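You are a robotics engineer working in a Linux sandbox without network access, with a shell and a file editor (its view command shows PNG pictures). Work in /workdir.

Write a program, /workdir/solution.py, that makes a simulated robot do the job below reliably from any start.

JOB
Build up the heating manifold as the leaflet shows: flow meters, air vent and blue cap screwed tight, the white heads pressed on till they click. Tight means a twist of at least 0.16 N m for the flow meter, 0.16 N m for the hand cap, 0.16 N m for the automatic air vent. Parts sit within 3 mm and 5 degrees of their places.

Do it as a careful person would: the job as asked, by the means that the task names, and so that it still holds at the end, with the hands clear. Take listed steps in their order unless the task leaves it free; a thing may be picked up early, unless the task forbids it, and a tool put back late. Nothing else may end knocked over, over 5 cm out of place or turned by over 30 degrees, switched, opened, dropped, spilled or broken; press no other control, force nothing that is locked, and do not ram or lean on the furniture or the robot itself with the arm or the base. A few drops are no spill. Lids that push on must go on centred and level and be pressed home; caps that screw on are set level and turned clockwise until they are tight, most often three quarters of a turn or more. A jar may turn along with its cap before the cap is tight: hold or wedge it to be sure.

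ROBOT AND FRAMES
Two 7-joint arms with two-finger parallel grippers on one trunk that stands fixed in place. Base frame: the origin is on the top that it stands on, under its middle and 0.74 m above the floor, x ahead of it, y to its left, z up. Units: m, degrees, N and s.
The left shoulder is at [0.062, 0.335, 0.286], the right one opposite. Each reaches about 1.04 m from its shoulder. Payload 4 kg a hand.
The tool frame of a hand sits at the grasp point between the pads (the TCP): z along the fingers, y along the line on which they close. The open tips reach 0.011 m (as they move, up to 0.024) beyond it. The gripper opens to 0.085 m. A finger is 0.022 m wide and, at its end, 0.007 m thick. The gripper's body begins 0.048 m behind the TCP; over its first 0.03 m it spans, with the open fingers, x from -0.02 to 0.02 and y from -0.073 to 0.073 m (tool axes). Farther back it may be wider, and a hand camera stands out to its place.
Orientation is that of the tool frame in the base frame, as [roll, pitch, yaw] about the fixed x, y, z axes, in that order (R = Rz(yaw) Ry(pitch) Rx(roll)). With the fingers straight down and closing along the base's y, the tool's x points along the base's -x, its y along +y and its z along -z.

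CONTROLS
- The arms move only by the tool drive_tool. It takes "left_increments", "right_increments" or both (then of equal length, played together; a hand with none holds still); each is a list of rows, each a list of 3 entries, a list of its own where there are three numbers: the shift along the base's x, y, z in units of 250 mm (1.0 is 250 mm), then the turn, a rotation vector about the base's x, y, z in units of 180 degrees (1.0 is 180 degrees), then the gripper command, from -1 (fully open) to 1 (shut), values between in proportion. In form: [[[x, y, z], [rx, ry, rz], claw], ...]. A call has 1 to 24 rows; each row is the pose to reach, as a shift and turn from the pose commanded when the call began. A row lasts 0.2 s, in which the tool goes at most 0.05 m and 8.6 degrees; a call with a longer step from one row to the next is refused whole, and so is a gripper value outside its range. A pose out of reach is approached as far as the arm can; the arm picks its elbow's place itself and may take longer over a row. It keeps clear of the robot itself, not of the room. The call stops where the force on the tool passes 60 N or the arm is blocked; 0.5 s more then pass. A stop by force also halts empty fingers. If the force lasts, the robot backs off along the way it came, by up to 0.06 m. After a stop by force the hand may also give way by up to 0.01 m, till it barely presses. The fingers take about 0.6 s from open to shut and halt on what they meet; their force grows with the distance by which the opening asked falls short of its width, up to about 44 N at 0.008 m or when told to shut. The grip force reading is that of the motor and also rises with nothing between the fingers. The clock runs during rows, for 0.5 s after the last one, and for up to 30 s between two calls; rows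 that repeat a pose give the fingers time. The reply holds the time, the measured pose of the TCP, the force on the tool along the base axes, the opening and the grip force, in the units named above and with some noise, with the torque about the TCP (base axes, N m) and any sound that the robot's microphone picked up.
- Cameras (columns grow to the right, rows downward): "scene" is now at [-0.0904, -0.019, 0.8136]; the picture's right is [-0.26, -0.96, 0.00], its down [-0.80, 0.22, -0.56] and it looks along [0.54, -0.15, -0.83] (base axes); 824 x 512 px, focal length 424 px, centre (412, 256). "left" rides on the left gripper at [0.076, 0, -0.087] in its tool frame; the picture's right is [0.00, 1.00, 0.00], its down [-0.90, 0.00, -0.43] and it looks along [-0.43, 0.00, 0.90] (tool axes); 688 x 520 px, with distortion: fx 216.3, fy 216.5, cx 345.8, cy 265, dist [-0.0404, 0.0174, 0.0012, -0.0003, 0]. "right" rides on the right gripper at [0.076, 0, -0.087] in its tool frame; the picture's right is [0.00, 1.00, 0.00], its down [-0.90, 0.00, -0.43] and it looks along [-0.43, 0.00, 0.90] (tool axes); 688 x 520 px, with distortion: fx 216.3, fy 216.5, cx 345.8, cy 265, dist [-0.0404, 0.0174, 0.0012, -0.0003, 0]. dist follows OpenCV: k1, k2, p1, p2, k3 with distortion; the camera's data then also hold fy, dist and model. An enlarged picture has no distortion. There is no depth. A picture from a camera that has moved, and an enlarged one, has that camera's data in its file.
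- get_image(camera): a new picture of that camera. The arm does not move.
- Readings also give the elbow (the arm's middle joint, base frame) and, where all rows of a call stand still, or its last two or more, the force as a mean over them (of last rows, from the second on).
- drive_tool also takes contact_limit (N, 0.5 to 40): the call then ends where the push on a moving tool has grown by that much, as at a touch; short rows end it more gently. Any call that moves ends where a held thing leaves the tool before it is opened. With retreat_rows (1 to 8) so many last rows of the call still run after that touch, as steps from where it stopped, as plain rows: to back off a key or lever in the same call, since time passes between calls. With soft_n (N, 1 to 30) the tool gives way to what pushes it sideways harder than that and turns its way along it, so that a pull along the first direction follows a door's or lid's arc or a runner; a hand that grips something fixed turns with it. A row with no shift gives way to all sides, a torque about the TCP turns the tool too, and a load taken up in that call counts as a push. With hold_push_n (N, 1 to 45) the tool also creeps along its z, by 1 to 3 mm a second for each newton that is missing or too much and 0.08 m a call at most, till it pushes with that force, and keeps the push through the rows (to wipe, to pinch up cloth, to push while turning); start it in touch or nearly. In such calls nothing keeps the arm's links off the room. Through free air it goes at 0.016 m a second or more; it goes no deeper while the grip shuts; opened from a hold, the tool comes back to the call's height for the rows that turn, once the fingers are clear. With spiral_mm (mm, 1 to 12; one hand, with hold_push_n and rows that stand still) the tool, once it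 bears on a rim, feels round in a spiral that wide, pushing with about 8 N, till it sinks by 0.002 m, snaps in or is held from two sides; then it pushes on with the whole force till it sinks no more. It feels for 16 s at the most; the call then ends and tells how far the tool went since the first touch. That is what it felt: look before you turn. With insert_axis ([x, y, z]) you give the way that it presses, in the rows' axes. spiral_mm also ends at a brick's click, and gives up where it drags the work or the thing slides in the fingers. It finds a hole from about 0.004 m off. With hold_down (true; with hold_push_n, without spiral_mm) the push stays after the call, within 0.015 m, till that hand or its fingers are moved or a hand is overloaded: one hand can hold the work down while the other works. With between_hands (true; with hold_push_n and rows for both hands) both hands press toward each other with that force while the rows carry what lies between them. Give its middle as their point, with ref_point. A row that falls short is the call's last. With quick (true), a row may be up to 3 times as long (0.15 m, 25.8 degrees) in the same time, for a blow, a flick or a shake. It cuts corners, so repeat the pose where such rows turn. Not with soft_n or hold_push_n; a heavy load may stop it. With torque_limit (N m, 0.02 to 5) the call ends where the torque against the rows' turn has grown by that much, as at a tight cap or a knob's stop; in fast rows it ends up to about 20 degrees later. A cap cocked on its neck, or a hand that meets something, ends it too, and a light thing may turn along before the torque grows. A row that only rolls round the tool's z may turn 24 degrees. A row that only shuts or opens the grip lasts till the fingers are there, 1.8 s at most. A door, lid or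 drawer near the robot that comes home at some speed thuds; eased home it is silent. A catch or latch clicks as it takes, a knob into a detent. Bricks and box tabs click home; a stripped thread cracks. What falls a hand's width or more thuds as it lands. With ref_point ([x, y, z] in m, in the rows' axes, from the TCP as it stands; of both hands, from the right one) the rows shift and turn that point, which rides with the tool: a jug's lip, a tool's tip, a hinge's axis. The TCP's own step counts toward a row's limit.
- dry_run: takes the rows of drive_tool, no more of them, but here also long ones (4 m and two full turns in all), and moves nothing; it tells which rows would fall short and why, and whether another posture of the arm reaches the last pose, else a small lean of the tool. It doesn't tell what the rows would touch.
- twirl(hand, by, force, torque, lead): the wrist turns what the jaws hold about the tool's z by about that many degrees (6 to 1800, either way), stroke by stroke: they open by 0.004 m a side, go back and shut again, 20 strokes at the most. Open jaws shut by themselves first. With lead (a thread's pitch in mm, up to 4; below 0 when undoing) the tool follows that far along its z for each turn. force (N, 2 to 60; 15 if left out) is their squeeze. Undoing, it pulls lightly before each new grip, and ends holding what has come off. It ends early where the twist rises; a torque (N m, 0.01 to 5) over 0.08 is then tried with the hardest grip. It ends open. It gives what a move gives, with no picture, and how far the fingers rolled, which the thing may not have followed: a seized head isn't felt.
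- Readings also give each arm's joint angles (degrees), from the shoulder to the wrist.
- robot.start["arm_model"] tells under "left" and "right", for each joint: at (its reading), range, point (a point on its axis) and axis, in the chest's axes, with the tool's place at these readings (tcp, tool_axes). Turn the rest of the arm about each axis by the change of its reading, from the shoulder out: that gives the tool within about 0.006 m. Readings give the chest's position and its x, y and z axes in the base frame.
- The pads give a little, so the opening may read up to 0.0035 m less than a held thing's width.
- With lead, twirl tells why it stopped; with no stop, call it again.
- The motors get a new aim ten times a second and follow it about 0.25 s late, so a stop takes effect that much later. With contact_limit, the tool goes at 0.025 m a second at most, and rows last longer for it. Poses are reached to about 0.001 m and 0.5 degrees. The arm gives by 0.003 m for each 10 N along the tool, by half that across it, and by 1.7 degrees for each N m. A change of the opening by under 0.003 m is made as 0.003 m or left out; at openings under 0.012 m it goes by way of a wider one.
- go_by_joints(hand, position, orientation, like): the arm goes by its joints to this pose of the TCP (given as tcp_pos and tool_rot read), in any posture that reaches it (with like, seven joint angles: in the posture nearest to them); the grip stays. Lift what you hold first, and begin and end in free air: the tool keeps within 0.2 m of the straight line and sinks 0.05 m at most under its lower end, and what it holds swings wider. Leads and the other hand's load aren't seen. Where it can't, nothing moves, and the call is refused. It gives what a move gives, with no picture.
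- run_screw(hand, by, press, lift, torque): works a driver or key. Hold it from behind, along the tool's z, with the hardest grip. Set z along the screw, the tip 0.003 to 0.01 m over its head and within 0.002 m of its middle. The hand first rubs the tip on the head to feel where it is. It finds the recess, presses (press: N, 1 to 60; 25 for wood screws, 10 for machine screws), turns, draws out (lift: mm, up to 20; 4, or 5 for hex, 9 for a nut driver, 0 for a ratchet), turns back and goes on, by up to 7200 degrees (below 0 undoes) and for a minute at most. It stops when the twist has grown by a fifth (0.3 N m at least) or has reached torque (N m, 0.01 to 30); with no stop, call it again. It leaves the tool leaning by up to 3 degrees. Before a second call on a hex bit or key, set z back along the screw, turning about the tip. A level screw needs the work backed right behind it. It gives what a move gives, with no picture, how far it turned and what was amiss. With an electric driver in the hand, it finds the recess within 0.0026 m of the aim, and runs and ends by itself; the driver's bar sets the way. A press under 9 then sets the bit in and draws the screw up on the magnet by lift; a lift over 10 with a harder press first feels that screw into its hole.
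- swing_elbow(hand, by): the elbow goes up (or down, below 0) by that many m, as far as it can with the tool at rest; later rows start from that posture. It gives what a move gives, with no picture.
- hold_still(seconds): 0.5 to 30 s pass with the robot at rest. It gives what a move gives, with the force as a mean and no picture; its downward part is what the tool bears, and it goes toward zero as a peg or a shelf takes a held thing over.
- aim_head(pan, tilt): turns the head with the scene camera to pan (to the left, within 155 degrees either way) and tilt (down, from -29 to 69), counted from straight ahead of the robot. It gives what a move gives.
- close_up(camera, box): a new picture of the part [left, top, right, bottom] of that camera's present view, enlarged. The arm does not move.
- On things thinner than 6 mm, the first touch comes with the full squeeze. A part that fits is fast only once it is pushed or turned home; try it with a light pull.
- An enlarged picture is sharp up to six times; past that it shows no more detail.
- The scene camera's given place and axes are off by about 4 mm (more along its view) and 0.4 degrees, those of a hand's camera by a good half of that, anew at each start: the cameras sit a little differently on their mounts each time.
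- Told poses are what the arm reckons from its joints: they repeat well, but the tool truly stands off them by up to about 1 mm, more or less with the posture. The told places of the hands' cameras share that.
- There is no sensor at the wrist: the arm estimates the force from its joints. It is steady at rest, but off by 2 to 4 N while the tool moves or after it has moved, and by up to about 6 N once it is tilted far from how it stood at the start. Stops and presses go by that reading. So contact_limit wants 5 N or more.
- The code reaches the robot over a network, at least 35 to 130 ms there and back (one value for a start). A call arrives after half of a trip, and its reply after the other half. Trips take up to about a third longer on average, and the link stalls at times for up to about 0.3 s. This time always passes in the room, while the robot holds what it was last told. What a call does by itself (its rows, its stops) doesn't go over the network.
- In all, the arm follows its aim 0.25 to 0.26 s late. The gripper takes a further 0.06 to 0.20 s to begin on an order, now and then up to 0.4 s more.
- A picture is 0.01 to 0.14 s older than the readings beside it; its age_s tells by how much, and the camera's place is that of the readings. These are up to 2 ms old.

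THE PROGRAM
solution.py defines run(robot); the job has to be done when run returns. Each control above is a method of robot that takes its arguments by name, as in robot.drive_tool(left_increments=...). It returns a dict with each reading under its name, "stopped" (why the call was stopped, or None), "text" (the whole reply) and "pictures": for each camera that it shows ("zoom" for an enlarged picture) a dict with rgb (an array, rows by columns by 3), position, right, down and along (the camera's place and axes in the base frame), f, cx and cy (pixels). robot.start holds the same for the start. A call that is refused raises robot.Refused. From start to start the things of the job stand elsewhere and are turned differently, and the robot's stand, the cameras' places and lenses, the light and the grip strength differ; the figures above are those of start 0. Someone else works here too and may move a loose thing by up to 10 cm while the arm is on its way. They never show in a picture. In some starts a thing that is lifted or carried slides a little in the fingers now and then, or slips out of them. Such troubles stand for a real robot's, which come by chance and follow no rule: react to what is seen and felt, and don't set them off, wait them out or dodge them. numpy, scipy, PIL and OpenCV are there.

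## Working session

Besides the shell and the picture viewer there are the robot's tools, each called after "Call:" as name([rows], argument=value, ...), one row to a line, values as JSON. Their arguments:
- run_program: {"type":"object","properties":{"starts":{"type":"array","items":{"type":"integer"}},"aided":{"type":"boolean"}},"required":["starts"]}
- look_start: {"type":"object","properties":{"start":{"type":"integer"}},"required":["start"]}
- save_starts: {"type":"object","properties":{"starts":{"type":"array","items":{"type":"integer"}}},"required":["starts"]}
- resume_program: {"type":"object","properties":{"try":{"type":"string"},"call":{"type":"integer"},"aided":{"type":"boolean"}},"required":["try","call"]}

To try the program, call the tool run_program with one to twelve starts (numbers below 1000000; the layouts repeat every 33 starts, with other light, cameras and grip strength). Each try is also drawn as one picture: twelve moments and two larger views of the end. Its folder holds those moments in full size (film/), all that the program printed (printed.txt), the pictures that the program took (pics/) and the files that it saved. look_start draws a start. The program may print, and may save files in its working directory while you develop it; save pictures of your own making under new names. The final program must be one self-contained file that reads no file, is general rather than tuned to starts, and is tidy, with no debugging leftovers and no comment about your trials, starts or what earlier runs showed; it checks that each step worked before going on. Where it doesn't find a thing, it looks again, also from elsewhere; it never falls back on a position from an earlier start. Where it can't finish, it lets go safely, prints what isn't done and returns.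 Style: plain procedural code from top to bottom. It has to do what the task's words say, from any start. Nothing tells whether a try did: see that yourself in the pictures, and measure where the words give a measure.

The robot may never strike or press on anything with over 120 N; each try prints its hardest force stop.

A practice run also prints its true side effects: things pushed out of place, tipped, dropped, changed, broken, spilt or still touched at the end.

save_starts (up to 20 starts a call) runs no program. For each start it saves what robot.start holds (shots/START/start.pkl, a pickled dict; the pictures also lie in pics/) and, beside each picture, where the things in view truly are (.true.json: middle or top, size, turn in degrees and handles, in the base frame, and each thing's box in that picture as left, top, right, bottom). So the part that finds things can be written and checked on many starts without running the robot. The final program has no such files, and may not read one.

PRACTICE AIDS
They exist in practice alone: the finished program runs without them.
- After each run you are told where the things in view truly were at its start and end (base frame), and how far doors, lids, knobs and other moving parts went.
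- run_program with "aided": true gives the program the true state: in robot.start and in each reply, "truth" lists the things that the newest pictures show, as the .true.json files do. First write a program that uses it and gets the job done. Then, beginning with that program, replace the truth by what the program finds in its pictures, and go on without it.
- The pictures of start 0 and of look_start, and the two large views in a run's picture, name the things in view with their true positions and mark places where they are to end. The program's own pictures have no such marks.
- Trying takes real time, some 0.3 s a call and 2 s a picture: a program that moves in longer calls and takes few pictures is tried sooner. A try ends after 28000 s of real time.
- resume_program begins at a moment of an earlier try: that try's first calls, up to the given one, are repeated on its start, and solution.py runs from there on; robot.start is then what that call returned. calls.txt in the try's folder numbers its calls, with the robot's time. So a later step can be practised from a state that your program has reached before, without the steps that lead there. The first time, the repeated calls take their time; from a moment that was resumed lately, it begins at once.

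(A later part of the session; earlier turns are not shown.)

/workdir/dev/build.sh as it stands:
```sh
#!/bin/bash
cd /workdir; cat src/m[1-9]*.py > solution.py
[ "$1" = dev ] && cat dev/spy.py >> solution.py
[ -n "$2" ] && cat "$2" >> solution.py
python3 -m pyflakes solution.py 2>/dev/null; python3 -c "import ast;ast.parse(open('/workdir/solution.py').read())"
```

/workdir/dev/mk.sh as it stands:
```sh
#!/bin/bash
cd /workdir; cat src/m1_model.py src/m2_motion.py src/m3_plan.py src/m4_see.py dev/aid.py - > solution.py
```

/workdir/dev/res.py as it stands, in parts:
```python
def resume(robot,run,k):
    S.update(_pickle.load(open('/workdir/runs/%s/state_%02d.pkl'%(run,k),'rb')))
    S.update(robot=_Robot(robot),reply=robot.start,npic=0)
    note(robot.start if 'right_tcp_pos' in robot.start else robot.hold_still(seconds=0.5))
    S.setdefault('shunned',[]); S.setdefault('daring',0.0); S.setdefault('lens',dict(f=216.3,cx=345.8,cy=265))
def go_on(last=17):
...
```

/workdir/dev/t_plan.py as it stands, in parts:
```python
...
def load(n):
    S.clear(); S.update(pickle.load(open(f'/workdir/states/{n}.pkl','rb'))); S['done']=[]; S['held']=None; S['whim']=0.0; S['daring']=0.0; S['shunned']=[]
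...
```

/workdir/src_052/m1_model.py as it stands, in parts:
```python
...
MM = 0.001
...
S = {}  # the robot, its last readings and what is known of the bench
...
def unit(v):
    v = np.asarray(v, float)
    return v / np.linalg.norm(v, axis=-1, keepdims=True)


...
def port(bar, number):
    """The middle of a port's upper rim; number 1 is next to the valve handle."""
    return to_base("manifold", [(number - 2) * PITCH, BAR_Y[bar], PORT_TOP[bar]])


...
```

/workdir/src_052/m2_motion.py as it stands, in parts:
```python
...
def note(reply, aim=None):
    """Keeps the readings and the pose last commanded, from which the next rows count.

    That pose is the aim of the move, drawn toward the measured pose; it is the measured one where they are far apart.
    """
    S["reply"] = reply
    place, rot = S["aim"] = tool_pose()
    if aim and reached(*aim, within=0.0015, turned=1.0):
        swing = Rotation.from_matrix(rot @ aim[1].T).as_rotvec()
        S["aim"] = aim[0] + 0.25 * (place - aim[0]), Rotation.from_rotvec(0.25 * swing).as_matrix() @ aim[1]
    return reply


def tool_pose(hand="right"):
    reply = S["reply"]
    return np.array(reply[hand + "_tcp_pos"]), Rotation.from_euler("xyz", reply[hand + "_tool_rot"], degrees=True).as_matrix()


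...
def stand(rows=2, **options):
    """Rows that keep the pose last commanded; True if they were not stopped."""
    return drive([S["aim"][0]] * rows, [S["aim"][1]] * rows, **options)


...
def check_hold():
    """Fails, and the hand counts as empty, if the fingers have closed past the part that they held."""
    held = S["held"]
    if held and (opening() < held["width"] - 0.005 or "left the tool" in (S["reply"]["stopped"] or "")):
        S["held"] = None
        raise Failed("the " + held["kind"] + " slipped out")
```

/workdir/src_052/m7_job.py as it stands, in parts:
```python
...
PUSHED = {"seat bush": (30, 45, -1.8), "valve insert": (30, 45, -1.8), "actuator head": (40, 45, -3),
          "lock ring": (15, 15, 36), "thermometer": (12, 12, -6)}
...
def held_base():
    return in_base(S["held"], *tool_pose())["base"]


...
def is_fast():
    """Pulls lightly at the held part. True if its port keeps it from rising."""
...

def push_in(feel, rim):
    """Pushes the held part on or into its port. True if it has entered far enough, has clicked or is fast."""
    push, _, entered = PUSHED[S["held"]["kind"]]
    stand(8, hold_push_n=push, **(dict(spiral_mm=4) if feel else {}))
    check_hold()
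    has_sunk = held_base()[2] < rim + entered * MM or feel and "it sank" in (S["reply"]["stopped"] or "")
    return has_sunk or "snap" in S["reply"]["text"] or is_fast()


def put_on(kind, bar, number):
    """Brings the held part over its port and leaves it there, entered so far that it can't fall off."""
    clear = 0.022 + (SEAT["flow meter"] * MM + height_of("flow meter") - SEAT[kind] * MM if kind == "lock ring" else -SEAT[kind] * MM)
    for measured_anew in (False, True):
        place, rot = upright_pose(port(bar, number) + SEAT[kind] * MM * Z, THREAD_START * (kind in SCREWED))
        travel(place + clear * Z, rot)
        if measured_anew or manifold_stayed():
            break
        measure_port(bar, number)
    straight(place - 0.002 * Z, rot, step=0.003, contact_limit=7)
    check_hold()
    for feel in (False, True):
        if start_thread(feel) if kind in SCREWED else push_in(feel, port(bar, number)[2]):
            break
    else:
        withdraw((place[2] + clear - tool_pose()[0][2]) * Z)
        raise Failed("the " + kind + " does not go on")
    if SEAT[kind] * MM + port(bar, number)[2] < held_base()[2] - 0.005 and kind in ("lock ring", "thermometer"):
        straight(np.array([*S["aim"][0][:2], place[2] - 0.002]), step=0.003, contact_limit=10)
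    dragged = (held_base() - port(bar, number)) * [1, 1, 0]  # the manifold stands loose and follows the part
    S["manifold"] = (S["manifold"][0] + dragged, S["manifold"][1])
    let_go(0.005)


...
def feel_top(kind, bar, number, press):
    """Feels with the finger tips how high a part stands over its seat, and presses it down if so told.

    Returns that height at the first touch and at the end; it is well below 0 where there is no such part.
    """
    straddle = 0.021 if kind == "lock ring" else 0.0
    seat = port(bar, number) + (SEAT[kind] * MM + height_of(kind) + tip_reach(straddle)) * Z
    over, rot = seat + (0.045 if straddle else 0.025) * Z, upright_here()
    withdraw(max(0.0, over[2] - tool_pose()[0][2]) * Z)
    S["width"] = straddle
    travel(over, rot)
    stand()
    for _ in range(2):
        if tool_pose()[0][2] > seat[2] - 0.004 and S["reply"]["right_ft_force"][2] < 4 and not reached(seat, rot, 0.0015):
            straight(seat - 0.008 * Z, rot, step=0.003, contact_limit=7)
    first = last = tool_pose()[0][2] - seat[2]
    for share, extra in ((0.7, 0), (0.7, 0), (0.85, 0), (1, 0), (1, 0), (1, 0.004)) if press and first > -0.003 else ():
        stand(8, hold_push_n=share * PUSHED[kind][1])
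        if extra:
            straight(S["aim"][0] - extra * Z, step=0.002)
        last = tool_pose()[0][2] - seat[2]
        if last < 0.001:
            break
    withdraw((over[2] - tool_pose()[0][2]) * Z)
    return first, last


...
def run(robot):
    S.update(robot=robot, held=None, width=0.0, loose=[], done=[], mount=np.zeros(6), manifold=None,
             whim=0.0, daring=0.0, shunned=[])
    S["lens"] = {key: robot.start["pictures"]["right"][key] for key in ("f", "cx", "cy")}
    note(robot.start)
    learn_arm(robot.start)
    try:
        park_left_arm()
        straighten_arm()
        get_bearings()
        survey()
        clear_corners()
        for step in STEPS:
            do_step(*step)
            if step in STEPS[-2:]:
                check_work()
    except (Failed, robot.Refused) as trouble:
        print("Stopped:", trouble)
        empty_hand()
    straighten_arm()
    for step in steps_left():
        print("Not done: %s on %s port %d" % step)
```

```bash
cd /workdir && python3 - <<'E'
p='src/m7_job.py'; s=open(p).read()
old=s[s.index('def push_in(feel, rim):'):s.index('def put_on(')]
s=s.replace(old,'''def push_in(feel, rim):
    """Pushes the held part on or into its port. True if it has entered far enough, has clicked or is fast."""
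    push, _, entered = PUSHED[S["held"]["kind"]]
    options = dict(spiral_mm=4) if feel else {}
    if S["held"]["kind"] == "actuator head":  # the arm bends outward under the push, which would cock the head
        inward = unit((S["arm"]["point"][1] - tool_pose()[0]) * [1, 1, 0])
        options["insert_axis"], S["click due"] = unit(0.12 * inward - Z).tolist(), True
    stand(8, hold_push_n=push, **options)
    check_hold()
    has_sunk = held_base()[2] < rim + entered * MM or feel and "it sank" in (S["reply"]["stopped"] or "")
    return has_sunk or "snap" in S["reply"]["text"] or is_fast()


''')
s=s.replace('''        if last < 0.001:
            break
''','''        if last < 0.001 and not (kind == "actuator head" and S["click due"]):
            break
''')
open(p,'w').write(s)
p='src/m2_motion.py'; s=open(p).read()
s=s.replace('''    S["reply"] = reply
    place, rot = S["aim"]''','''    S["reply"] = reply
    if "snap" in reply["text"]:
        S["click due"] = False
    place, rot = S["aim"]''')
open(p,'w').write(s)
E
sed -i 's/S\["click due"\]/S["click_due"]/g' src/m2_motion.py src/m7_job.py
sed -i 's/             whim=0.0, daring=0.0, shunned=\[\])/             whim=0.0, daring=0.0, shunned=[], click_due=False)/' src/m7_job.py
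sed -i "s/S.setdefault('shunned',\[\]);/S.setdefault('shunned',[]); S.setdefault('click_due',False);/" dev/res.py
grep -n "click_due" src/*.py; python3 -c "
import pickle; d=pickle.load(open('/workdir/shots/0/start.pkl','rb')); print('text' in d, list(d)[:30]); print(d['text'][:200])"
```

```text
src/m2_motion.py:14:        S["click_due"] = False
src/m7_job.py:373:        options["insert_axis"], S["click_due"] = unit(0.12 * inward - Z).tolist(), True
src/m7_job.py:446:        if last < 0.001 and not (kind == "actuator head" and S["click_due"]):
src/m7_job.py:522:             whim=0.0, daring=0.0, shunned=[], click_due=False)
True ['stopped', 'text', 'time', 'left_tcp_pos', 'left_tool_rot', 'left_ft_force', 'left_ft_torque', 'left_opening', 'left_grasp_force', 'left_joint angles', 'left_elbow', 'right_tcp_pos', 'right_tool_rot', 'right_ft_force', 'right_ft_torque', 'right_opening', 'right_grasp_force', 'right_joint angles', 'right_elbow', 'chest position', 'chest axes', 'head pan, tilt', 'pictures', 'arm_model']
time: 0.0
left_tcp_pos: [0.455, 0.066, 0.3759]
left_tool_rot: [-180.0, 0.1, -180.0]
left_ft_force: [0.0, 0.0, 0.0]
left_ft_torque: [0.0, 0.0, 0.0]
left_opening: 0.0853
left_grasp_force: 0.1
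left_joint
```

```bash
cd /workdir && dev/build.sh dev
```

```text
(no output)
```

Call:
run_program(starts=[132,133,139,157,159,148,134,145], aided=true)

```text
start 132: the program ran to its end; ended at 1613 s after 649 calls; force stops 0; side effects: none; picture: runs/055_start132/film.png
truly, at the start (base frame, m): heating manifold middle [0.524, -0.12, 0.053], turned 0.0 degrees; seat bush middle [0.683, -0.244, 0.009], turned 21.0 degrees; lock ring middle [0.301, -0.26, 0.006], turned 93.0 degrees; valve insert middle [0.319, -0.208, 0.011], turned -141.0 degrees; seat bush middle [0.333, -0.17, 0.009], turned 144.0 degrees; lock ring middle [0.364, -0.316, 0.006], turned 46.0 degrees; valve insert middle [0.443, -0.349, 0.011], turned 58.0 degrees; seat bush middle [0.726, -0.36, 0.009], turned -56.0 degrees; lock ring middle [0.551, -0.234, 0.006], turned 4.0 degrees; valve insert middle [0.729, -0.297, 0.011], turned -27.0 degrees; dial thermometer middle [0.787, -0.206, 0.013], turned -10.0 degrees; flow meter middle [0.479, -0.264, 0.013], turned 131.0 degrees; flow meter middle [0.272, -0.103, 0.013], turned -146.0 degrees; flow meter middle [0.568, -0.34, 0.013], turned 7.0 degrees; actuator head middle [0.399, -0.241, 0.019], turned 69.0 degrees; actuator head middle [0.722, -0.112, 0.019], turned 48.0 degrees
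truly, at the end (base frame, m): heating manifold middle [0.524, -0.12, 0.053], turned 0.0 degrees; seat bush middle [0.46, -0.079, 0.098], turned 23.0 degrees; lock ring middle [0.576, -0.079, 0.123], turned 79.0 degrees; valve insert middle [0.576, -0.16, 0.073], turned -142.0 degrees; seat bush middle [0.576, -0.079, 0.098], turned 144.0 degrees; lock ring middle [0.518, -0.08, 0.123], turned 50.0 degrees; valve insert middle [0.46, -0.16, 0.073], turned 59.0 degrees; seat bush middle [0.518, -0.079, 0.098], turned -50.0 degrees; lock ring middle [0.46, -0.08, 0.123], turned 1.0 degrees; valve insert middle [0.519, -0.159, 0.073], turned -23.0 degrees; dial thermometer middle [0.635, -0.159, 0.078], turned 42.0 degrees; flow meter middle [0.518, -0.08, 0.126], turned -76.0 degrees; flow meter middle [0.46, -0.08, 0.126], turned 132.0 degrees; flow meter middle [0.576, -0.079, 0.126], turned -73.0 degrees; actuator head middle [0.46, -0.16, 0.097], turned -76.0 degrees; actuator head middle [0.576, -0.159, 0.097], turned -84.0 degrees

start 133: the program ran to its end; ended at 1677 s after 694 calls; force stops 0; side effects: none; picture: runs/055_start133/film.png
truly, at the start (base frame, m): heating manifold middle [0.52, -0.134, 0.053], turned -3.0 degrees; seat bush middle [0.456, -0.321, 0.009], turned 164.0 degrees; lock ring middle [0.337, -0.137, 0.006], turned -20.0 degrees; valve insert middle [0.58, -0.318, 0.011], turned 153.0 degrees; seat bush middle [0.581, -0.265, 0.009], turned -75.0 degrees; lock ring middle [0.736, -0.325, 0.006], turned -178.0 degrees; valve insert middle [0.697, -0.196, 0.011], turned -110.0 degrees; lock ring middle [0.336, -0.297, 0.006], turned 72.0 degrees; valve insert middle [0.418, -0.309, 0.011], turned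 46.0 degrees; dial thermometer middle [0.759, -0.059, 0.016], turned -42.0 degrees; flow meter middle [0.286, -0.083, 0.013], turned -170.0 degrees; flow meter middle [0.255, -0.32, 0.013], turned -106.0 degrees; flow meter middle [0.33, -0.198, 0.013], turned 33.0 degrees; actuator head middle [0.511, -0.366, 0.019], turned 7.0 degrees; actuator head middle [0.823, -0.23, 0.019], turned 5.0 degrees; hand cap middle [0.721, -0.253, 0.014], turned 136.0 degrees
truly, at the end (base frame, m): heating manifold middle [0.52, -0.135, 0.053], turned -3.0 degrees; seat bush middle [0.517, -0.094, 0.098], turned 168.0 degrees; lock ring middle [0.517, -0.094, 0.123], turned -17.0 degrees; valve insert middle [0.455, -0.171, 0.073], turned 157.0 degrees; seat bush middle [0.459, -0.091, 0.098], turned -71.0 degrees; lock ring middle [0.459, -0.091, 0.123], turned -171.0 degrees; valve insert middle [0.513, -0.174, 0.073], turned -110.0 degrees; lock ring middle [0.574, -0.098, 0.123], turned 76.0 degrees; valve insert middle [0.571, -0.178, 0.073], turned 45.0 degrees; dial thermometer middle [0.629, -0.181, 0.078], turned -137.0 degrees; flow meter middle [0.517, -0.094, 0.126], turned -44.0 degrees; flow meter middle [0.575, -0.097, 0.126], turned 132.0 degrees; flow meter middle [0.459, -0.091, 0.126], turned -66.0 degrees; actuator head middle [0.454, -0.171, 0.097], turned -68.0 degrees; actuator head middle [0.57, -0.177, 0.097], turned -58.0 degrees; hand cap middle [0.512, -0.174, 0.087], turned 160.0 degrees
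hand cap on blue port 2: the fingers missed the hand cap

start 139: the program ran to its end; ended at 1541 s after 635 calls; force stops 0; side effects: none; picture: runs/055_start139/film.png
truly, at the start (base frame, m): heating manifold middle [0.508, -0.132, 0.053], turned -5.0 degrees; seat bush middle [0.439, -0.297, 0.009], turned 138.0 degrees; lock ring middle [0.302, -0.122, 0.006], turned -136.0 degrees; valve insert middle [0.696, -0.137, 0.011], turned 100.0 degrees; seat bush middle [0.696, -0.339, 0.009], turned -168.0 degrees; lock ring middle [0.371, -0.317, 0.006], turned -21.0 degrees; valve insert middle [0.483, -0.294, 0.011], turned -27.0 degrees; seat bush middle [0.421, -0.247, 0.009], turned 75.0 degrees; lock ring middle [0.378, -0.254, 0.006], turned -101.0 degrees; valve insert middle [0.786, -0.168, 0.011], turned -121.0 degrees; dial thermometer middle [0.784, -0.064, 0.016], turned -48.0 degrees; flow meter middle [0.616, -0.274, 0.013], turned 170.0 degrees; flow meter middle [0.26, -0.229, 0.013], turned -104.0 degrees; flow meter middle [0.246, -0.327, 0.013], turned -73.0 degrees; actuator head middle [0.696, -0.236, 0.024], turned -11.0 degrees; actuator head middle [0.792, -0.372, 0.019], turned -138.0 degrees
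truly, at the end (base frame, m): heating manifold middle [0.508, -0.132, 0.053], turned -5.0 degrees; seat bush middle [0.506, -0.091, 0.098], turned 142.0 degrees; lock ring middle [0.448, -0.086, 0.123], turned -138.0 degrees; valve insert middle [0.499, -0.171, 0.073], turned 98.0 degrees; seat bush middle [0.563, -0.096, 0.098], turned -170.0 degrees; lock ring middle [0.563, -0.096, 0.123], turned -18.0 degrees; valve insert middle [0.441, -0.166, 0.073], turned -28.0 degrees; seat bush middle [0.448, -0.086, 0.098], turned 77.0 degrees; lock ring middle [0.505, -0.091, 0.123], turned -99.0 degrees; valve insert middle [0.556, -0.176, 0.073], turned -69.0 degrees; dial thermometer middle [0.614, -0.18, 0.078], turned -130.0 degrees; flow meter middle [0.447, -0.086, 0.126], turned -76.0 degrees; flow meter middle [0.505, -0.091, 0.126], turned -38.0 degrees; flow meter middle [0.563, -0.096, 0.126], turned -71.0 degrees; actuator head middle [0.441, -0.166, 0.097], turned -7.0 degrees; actuator head middle [0.556, -0.176, 0.097], turned -89.0 degrees

start 157: the program ran to its end; ended at 1710 s after 697 calls; force stops 0; side effects: none; picture: runs/055_start157/film.png
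truly, at the start (base frame, m): heating manifold middle [0.524, -0.12, 0.053], turned 0.0 degrees; seat bush middle [0.477, -0.301, 0.009], turned 78.0 degrees; lock ring middle [0.498, -0.362, 0.006], turned 123.0 degrees; valve insert middle [0.4, -0.229, 0.011], turned 119.0 degrees; seat bush middle [0.397, -0.294, 0.009], turned 172.0 degrees; lock ring middle [0.469, -0.258, 0.006], turned 18.0 degrees; valve insert middle [0.691, -0.314, 0.011], turned -42.0 degrees; seat bush middle [0.715, -0.161, 0.009], turned -44.0 degrees; lock ring middle [0.279, -0.212, 0.006], turned 141.0 degrees; valve insert middle [0.612, -0.376, 0.011], turned 174.0 degrees; dial thermometer middle [0.765, -0.329, 0.016], turned 113.0 degrees; flow meter middle [0.341, -0.277, 0.013], turned 15.0 degrees; flow meter middle [0.575, -0.257, 0.013], turned -11.0 degrees; flow meter middle [0.304, -0.362, 0.013], turned -165.0 degrees; actuator head middle [0.323, -0.108, 0.019], turned -76.0 degrees; actuator head middle [0.705, -0.226, 0.019], turned 24.0 degrees
truly, at the end (base frame, m): heating manifold middle [0.524, -0.119, 0.053], turned 0.0 degrees; seat bush middle [0.519, -0.079, 0.098], turned 80.0 degrees; lock ring middle [0.518, -0.079, 0.123], turned 128.0 degrees; valve insert middle [0.576, -0.159, 0.073], turned 120.0 degrees; seat bush middle [0.577, -0.079, 0.098], turned 177.0 degrees; lock ring middle [0.46, -0.079, 0.123], turned 21.0 degrees; valve insert middle [0.519, -0.159, 0.073], turned -41.0 degrees; seat bush middle [0.461, -0.079, 0.098], turned -41.0 degrees; lock ring middle [0.576, -0.079, 0.123], turned 115.0 degrees; valve insert middle [0.461, -0.159, 0.073], turned 179.0 degrees; dial thermometer middle [0.635, -0.159, 0.078], turned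 136.0 degrees; flow meter middle [0.46, -0.079, 0.126], turned -67.0 degrees; flow meter middle [0.518, -0.079, 0.126], turned -36.0 degrees; flow meter middle [0.576, -0.079, 0.126], turned -52.0 degrees; actuator head middle [0.576, -0.159, 0.097], turned -24.0 degrees; actuator head middle [0.46, -0.159, 0.097], turned -83.0 degrees
air vent on red port 4: the air vent slipped out
actuator head on blue port 3: the actuator head slipped out

start 159: the program ran to its end; ended at 1547 s after 638 calls; force stops 0; side effects: none; picture: runs/055_start159/film.png
truly, at the start (base frame, m): heating manifold middle [0.52, -0.235, 0.053], turned 2.0 degrees; seat bush middle [0.75, -0.454, 0.009], turned 136.0 degrees; lock ring middle [0.339, -0.43, 0.006], turned -170.0 degrees; valve insert middle [0.53, -0.349, 0.011], turned -17.0 degrees; seat bush middle [0.703, -0.428, 0.009], turned -9.0 degrees; lock ring middle [0.454, -0.381, 0.006], turned -2.0 degrees; valve insert middle [0.553, -0.435, 0.011], turned -156.0 degrees; seat bush middle [0.322, -0.203, 0.009], turned 168.0 degrees; lock ring middle [0.345, -0.27, 0.006], turned 33.0 degrees; valve insert middle [0.649, -0.371, 0.011], turned 66.0 degrees; dial thermometer middle [0.792, -0.164, 0.016], turned -179.0 degrees; flow meter middle [0.235, -0.38, 0.013], turned 145.0 degrees; flow meter middle [0.259, -0.277, 0.013], turned 161.0 degrees; flow meter middle [0.355, -0.364, 0.013], turned -29.0 degrees; actuator head middle [0.494, -0.45, 0.019], turned 33.0 degrees; actuator head middle [0.786, -0.293, 0.019], turned -169.0 degrees
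truly, at the end (base frame, m): heating manifold middle [0.52, -0.236, 0.053], turned 3.0 degrees; seat bush middle [0.57, -0.192, 0.098], turned 143.0 degrees; lock ring middle [0.57, -0.193, 0.123], turned -159.0 degrees; valve insert middle [0.458, -0.279, 0.073], turned -19.0 degrees; seat bush middle [0.455, -0.199, 0.098], turned -11.0 degrees; lock ring middle [0.454, -0.2, 0.123], turned 3.0 degrees; valve insert middle [0.574, -0.272, 0.073], turned -153.0 degrees; seat bush middle [0.513, -0.196, 0.098], turned 168.0 degrees; lock ring middle [0.512, -0.197, 0.123], turned 38.0 degrees; valve insert middle [0.516, -0.276, 0.073], turned 79.0 degrees; dial thermometer middle [0.632, -0.27, 0.078], turned -159.0 degrees; flow meter middle [0.512, -0.196, 0.126], turned -111.0 degrees; flow meter middle [0.57, -0.193, 0.126], turned -150.0 degrees; flow meter middle [0.454, -0.199, 0.126], turned -101.0 degrees; actuator head middle [0.459, -0.279, 0.097], turned -94.0 degrees; actuator head middle [0.574, -0.272, 0.097], turned -64.0 degrees

start 148: the program ran to its end; ended at 1629 s after 650 calls; force stops 0; side effects: none; picture: runs/055_start148/film.png
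truly, at the start (base frame, m): heating manifold middle [0.474, -0.17, 0.053], turned 0.0 degrees; seat bush middle [0.222, -0.375, 0.009], turned 59.0 degrees; lock ring middle [0.32, -0.356, 0.006], turned 8.0 degrees; valve insert middle [0.568, -0.28, 0.011], turned -162.0 degrees; seat bush middle [0.208, -0.419, 0.009], turned -61.0 degrees; lock ring middle [0.329, -0.29, 0.006], turned -95.0 degrees; valve insert middle [0.405, -0.37, 0.011], turned -122.0 degrees; seat bush middle [0.631, -0.4, 0.009], turned -49.0 degrees; lock ring middle [0.5, -0.3, 0.006], turned 70.0 degrees; valve insert middle [0.494, -0.357, 0.011], turned 99.0 degrees; dial thermometer middle [0.692, -0.315, 0.016], turned 146.0 degrees; flow meter middle [0.391, -0.297, 0.013], turned -77.0 degrees; flow meter middle [0.247, -0.287, 0.013], turned -179.0 degrees; flow meter middle [0.244, -0.132, 0.013], turned 40.0 degrees; actuator head middle [0.566, -0.354, 0.019], turned 56.0 degrees; actuator head middle [0.743, -0.214, 0.019], turned 73.0 degrees
truly, at the end (base frame, m): heating manifold middle [0.474, -0.17, 0.053], turned 0.0 degrees; lock ring middle [0.526, -0.129, 0.123], turned 14.0 degrees; valve insert middle [0.468, -0.21, 0.073], turned -164.0 degrees; lock ring middle [0.469, -0.129, 0.123], turned -90.0 degrees; valve insert middle [0.527, -0.209, 0.073], turned -122.0 degrees; seat bush middle [0.41, -0.129, 0.098], turned -42.0 degrees; lock ring middle [0.41, -0.129, 0.123], turned 71.0 degrees; valve insert middle [0.41, -0.21, 0.073], turned 101.0 degrees; dial thermometer middle [0.585, -0.209, 0.078], turned 155.0 degrees; flow meter middle [0.41, -0.13, 0.126], turned -71.0 degrees; flow meter middle [0.468, -0.13, 0.126], turned -75.0 degrees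; flow meter middle [0.526, -0.13, 0.126], turned -76.0 degrees; actuator head middle [0.41, -0.21, 0.097], turned -94.0 degrees; actuator head middle [0.526, -0.21, 0.097], turned -136.0 degrees; hand cap middle [0.468, -0.21, 0.087], turned 148.0 degrees; automatic air vent middle [0.584, -0.129, 0.129], turned -71.0 degrees

start 134: the program ran to its end; ended at 1393 s after 592 calls; force stops 0; side effects: none; picture: runs/055_start134/film.png
truly, at the start (base frame, m): heating manifold middle [0.474, -0.22, 0.053], turned 0.0 degrees; seat bush middle [0.68, -0.431, 0.009], turned 160.0 degrees; lock ring middle [0.331, -0.448, 0.006], turned -144.0 degrees; valve insert middle [0.588, -0.374, 0.011], turned -68.0 degrees; seat bush middle [0.384, -0.34, 0.009], turned 99.0 degrees; lock ring middle [0.25, -0.439, 0.006], turned -4.0 degrees; valve insert middle [0.338, -0.397, 0.011], turned -97.0 degrees; seat bush middle [0.516, -0.417, 0.009], turned -116.0 degrees; lock ring middle [0.228, -0.284, 0.006], turned -33.0 degrees; valve insert middle [0.763, -0.26, 0.011], turned -31.0 degrees; dial thermometer middle [0.766, -0.345, 0.016], turned 108.0 degrees; flow meter middle [0.24, -0.336, 0.013], turned 175.0 degrees; flow meter middle [0.434, -0.424, 0.013], turned -124.0 degrees; flow meter middle [0.28, -0.199, 0.013], turned 44.0 degrees; actuator head middle [0.501, -0.36, 0.019], turned -170.0 degrees; actuator head middle [0.65, -0.322, 0.019], turned -1.0 degrees
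truly, at the end (base frame, m): heating manifold middle [0.474, -0.219, 0.053], turned 0.0 degrees; seat bush middle [0.468, -0.179, 0.098], turned 165.0 degrees; lock ring middle [0.41, -0.179, 0.123], turned -145.0 degrees; valve insert middle [0.588, -0.374, 0.011], turned -68.0 degrees; seat bush middle [0.526, -0.179, 0.098], turned 107.0 degrees; lock ring middle [0.468, -0.179, 0.123], turned -21.0 degrees; valve insert middle [0.338, -0.397, 0.011], turned -97.0 degrees; seat bush middle [0.41, -0.179, 0.098], turned -110.0 degrees; lock ring middle [0.526, -0.179, 0.123], turned -29.0 degrees; valve insert middle [0.763, -0.26, 0.011], turned -31.0 degrees; dial thermometer middle [0.766, -0.345, 0.016], turned 108.0 degrees; flow meter middle [0.525, -0.179, 0.126], turned -49.0 degrees; flow meter middle [0.409, -0.179, 0.126], turned -62.0 degrees; flow meter middle [0.467, -0.179, 0.126], turned -74.0 degrees; actuator head middle [0.501, -0.36, 0.019], turned -170.0 degrees; actuator head middle [0.65, -0.322, 0.019], turned -1.0 degrees
lock ring on red port 2: the lock ring slipped out
air vent on red port 4: the air vent slipped out
air vent on red port 4: no air vent is to be found
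air vent on red port 4: no air vent is to be found
air vent on red port 4: no air vent is to be found
air vent on red port 4: no air vent is to be found
air vent on red port 4: no air vent is to be found
air vent on red port 4: no air vent is to be found
air vent on red port 4: no air vent is to be found
air vent on red port 4: no air vent is to be found
air vent on red port 4: no air vent is to be found
Stopped: it did not work in several tries
Not done: air vent on red port 4
Not done: valve insert on blue port 1
Not done: valve insert on blue port 2
Not done: valve insert on blue port 3
Not done: hand cap on blue port 2
Not done: actuator head on blue port 1
Not done: actuator head on blue port 3
Not done: thermometer on blue port 4

start 145: the program ran to its end; ended at 1677 s after 685 calls; force stops 0; side effects: none; picture: runs/055_start145/film.png
truly, at the start (base frame, m): heating manifold middle [0.524, -0.12, 0.053], turned 0.0 degrees; seat bush middle [0.4, -0.257, 0.009], turned -38.0 degrees; lock ring middle [0.293, -0.298, 0.006], turned -62.0 degrees; valve insert middle [0.675, -0.332, 0.011], turned -126.0 degrees; seat bush middle [0.36, -0.295, 0.009], turned -1.0 degrees; lock ring middle [0.405, -0.357, 0.006], turned 130.0 degrees; valve insert middle [0.718, -0.256, 0.011], turned -113.0 degrees; seat bush middle [0.304, -0.355, 0.009], turned -90.0 degrees; lock ring middle [0.522, -0.284, 0.006], turned -37.0 degrees; valve insert middle [0.464, -0.309, 0.011], turned 133.0 degrees; dial thermometer middle [0.778, -0.284, 0.016], turned -162.0 degrees; flow meter middle [0.327, -0.122, 0.013], turned 178.0 degrees; flow meter middle [0.607, -0.304, 0.013], turned -51.0 degrees; flow meter middle [0.333, -0.24, 0.013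], turned 168.0 degrees; actuator head middle [0.736, -0.166, 0.019], turned 177.0 degrees; actuator head middle [0.835, -0.361, 0.019], turned 21.0 degrees
truly, at the end (base frame, m): heating manifold middle [0.524, -0.12, 0.053], turned 0.0 degrees; seat bush middle [0.46, -0.079, 0.098], turned -34.0 degrees; lock ring middle [0.576, -0.079, 0.123], turned -83.0 degrees; valve insert middle [0.576, -0.159, 0.073], turned -124.0 degrees; seat bush middle [0.518, -0.079, 0.098], turned -3.0 degrees; lock ring middle [0.518, -0.079, 0.123], turned 137.0 degrees; valve insert middle [0.518, -0.159, 0.073], turned -115.0 degrees; seat bush middle [0.576, -0.079, 0.098], turned -60.0 degrees; lock ring middle [0.46, -0.079, 0.123], turned -33.0 degrees; valve insert middle [0.46, -0.16, 0.073], turned 133.0 degrees; dial thermometer middle [0.634, -0.159, 0.078], turned -85.0 degrees; flow meter middle [0.46, -0.08, 0.126], turned -57.0 degrees; flow meter middle [0.518, -0.08, 0.126], turned -94.0 degrees; flow meter middle [0.576, -0.079, 0.126], turned -97.0 degrees; actuator head middle [0.576, -0.159, 0.097], turned -89.0 degrees; actuator head middle [0.46, -0.16, 0.097], turned -95.0 degrees
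```

```bash
cd /workdir; awk "/== \('air vent'/{f=1} f{print}" runs/055_start134/log.txt | cut -c1-330 | head -24; python3 dev/t_tilt.py 55 | cut -c1-200
```

```text
 969.8 == ('air vent', 'red', 4) call 370
 971.4 port red 4 origin [ 467.  -218.7    0. ] truth-est [ 1.  -0.3  0. ]
 975.0 look vent@[-154.  282.] t90 -> vent@[-154.  283.] t90 m0.74 - pic 77
 975.0 grip then 0 w 34 cost 6.6 margin 9.5 gap 7 lean 23 call 374
 984.3    #378 drive contact=12 [ 647.7 -215.5   30.8] F [0.9, 0.6, 1.9] w 0.0479  
 990.1 picked True w 0.0333
 990.1    #381 drive  [ 643.7 -224.8  114.6] F [-0.2, 1.4, 0.7] w 0.0 stopped in row 4 (right hand): the held thing left the tool; the commanded pose is now the 
 992.0 FAILED the air vent slipped out call 381 pic 78
 996.2 port red 4 origin [ 466.9 -218.4    0. ] truth-est [ 1.1 -0.6  0. ]
1013.4 survey 8 of 8 pic 87 cap@[-65.  59.] t0; insert@[-461.   92.] t0; head@[-149.  167.] t90; head@[-299.  129.] t90; insert@[-211.  115.] t0; insert@[-36. 229.] t0; thermometer@[-34. 144.] t0; insert@[ -9. 365.] t139
1013.4 FAILED no air vent is to be found call 401 pic 87
1030.8 port red 4 origin [ 466.8 -218.6    0. ] truth-est [ 1.2 -0.4  0. ]
1076.2 survey 8 of 8 pic 104 insert@[-461.   92.] t0; cap@[-65.  58.] t0; vent@[ -2. 363.] t90; head@[-299.  129.] t90; head@[-149.  167.] t90; insert@[-36. 229.] t0; insert@[-211.  114.] t0; thermometer@[-33. 144.] t0
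1092.1 look vent@[ -2. 363.] t90 -> None pic 105
1113.1 survey 8 of 8 pic 113 cap@[-65.  59.] t0; insert@[-461.   92.] t0; head@[-149.  167.] t90; head@[-299.  129.] t90; insert@[-36. 229.] t0; insert@[-211.  115.] t0; thermometer@[-34. 144.] t0; insert@[ -9. 366.] t139
1113.1 FAILED no air vent is to be found call 454 pic 113
1131.9 port red 4 origin [ 467.5 -218.6    0. ] truth-est [ 0.5 -0.4  0. ]
1147.7 survey 8 of 8 pic 122 head@[-149.  167.] t90; head@[-299.  129.] t90; cap@[-65.  59.] t0; insert@[-461.   92.] t0; insert@[-36. 230.] t0; insert@[-10. 366.] t139; insert@[-211.  115.] t0; thermometer@[-33. 145.] t0
1147.7 FAILED no air vent is to be found call 473 pic 122
1165.3 port red 4 origin [ 467.6 -217.8    0. ] truth-est [ 0.4 -1.2  0. ]
1168.6 straighten [-35.0, 27.6, -76.2, 113.1, 30.3, 63.3, 105.6]
1170.6    #480 go_by  [ 500.2 -299.7  299.5] F [-0.2, 2.2, 0.0] w 0.0  
1195.2 survey 9 of 8 pic 131 head@[-149.  167.] t90; insert@[-211.  114.] t0; head@[-299.  129.] t90; insert@[-461.   91.] t0; cap@[-66.  59.] t0; insert@[-36. 229.] t0; thermometer@[-34. 144.] t0; insert@[-10. 366.] t139; insert@[-13. 382.] t139
1195.2 FAILED no air vent is to be found call 494 pic 131
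055_start132 {}
055_start133 {}
055_start139 {}
055_start145 {}
055_start148 {}
055_start157 {}
055_start159 {}
seat bush [(0, 20), (1, 1)]
flow meter [(0, 21)]
lock ring [(0, 21)]
valve insert [(0, 21)]
actuator head [(0, 14)]
dial thermometer [(0, 7)]
hand cap [(0, 1)]
```

View /workdir/runs/055_start134/film.png

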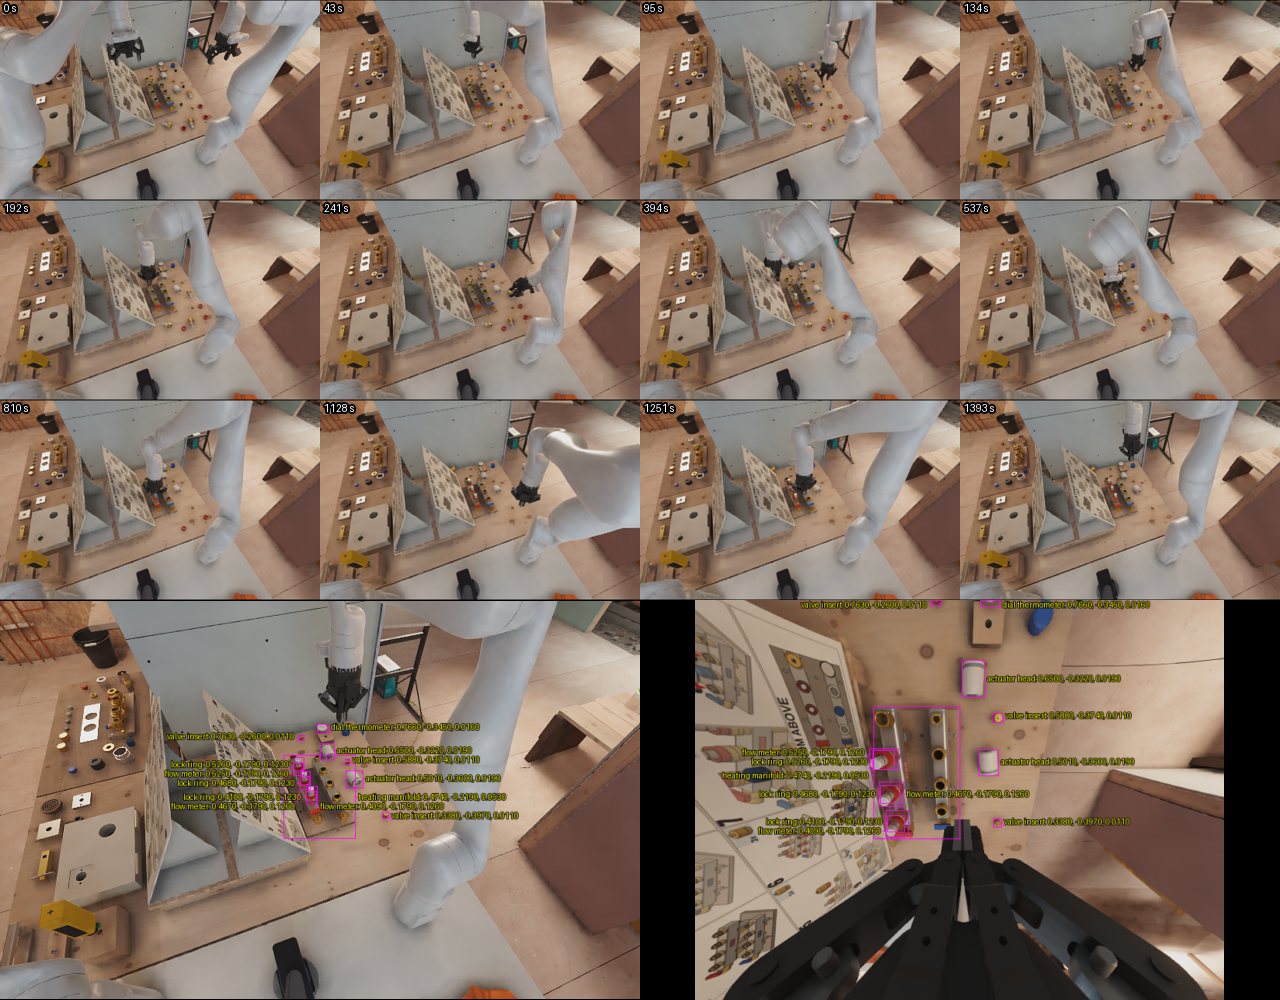

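```bash
cd /workdir; ls; wc -l src/*
```

```text
dev
pics
runs
shots
solution.py
src
src_031
src_034
src_042
src_051
src_052
start0
states
  336 src/m1_model.py
  184 src/m2_motion.py
  247 src/m3_plan.py
   58 src/m4_see.py
  344 src/m5_parts.py
  169 src/m6_find.py
  541 src/m7_job.py
 1879 total
```

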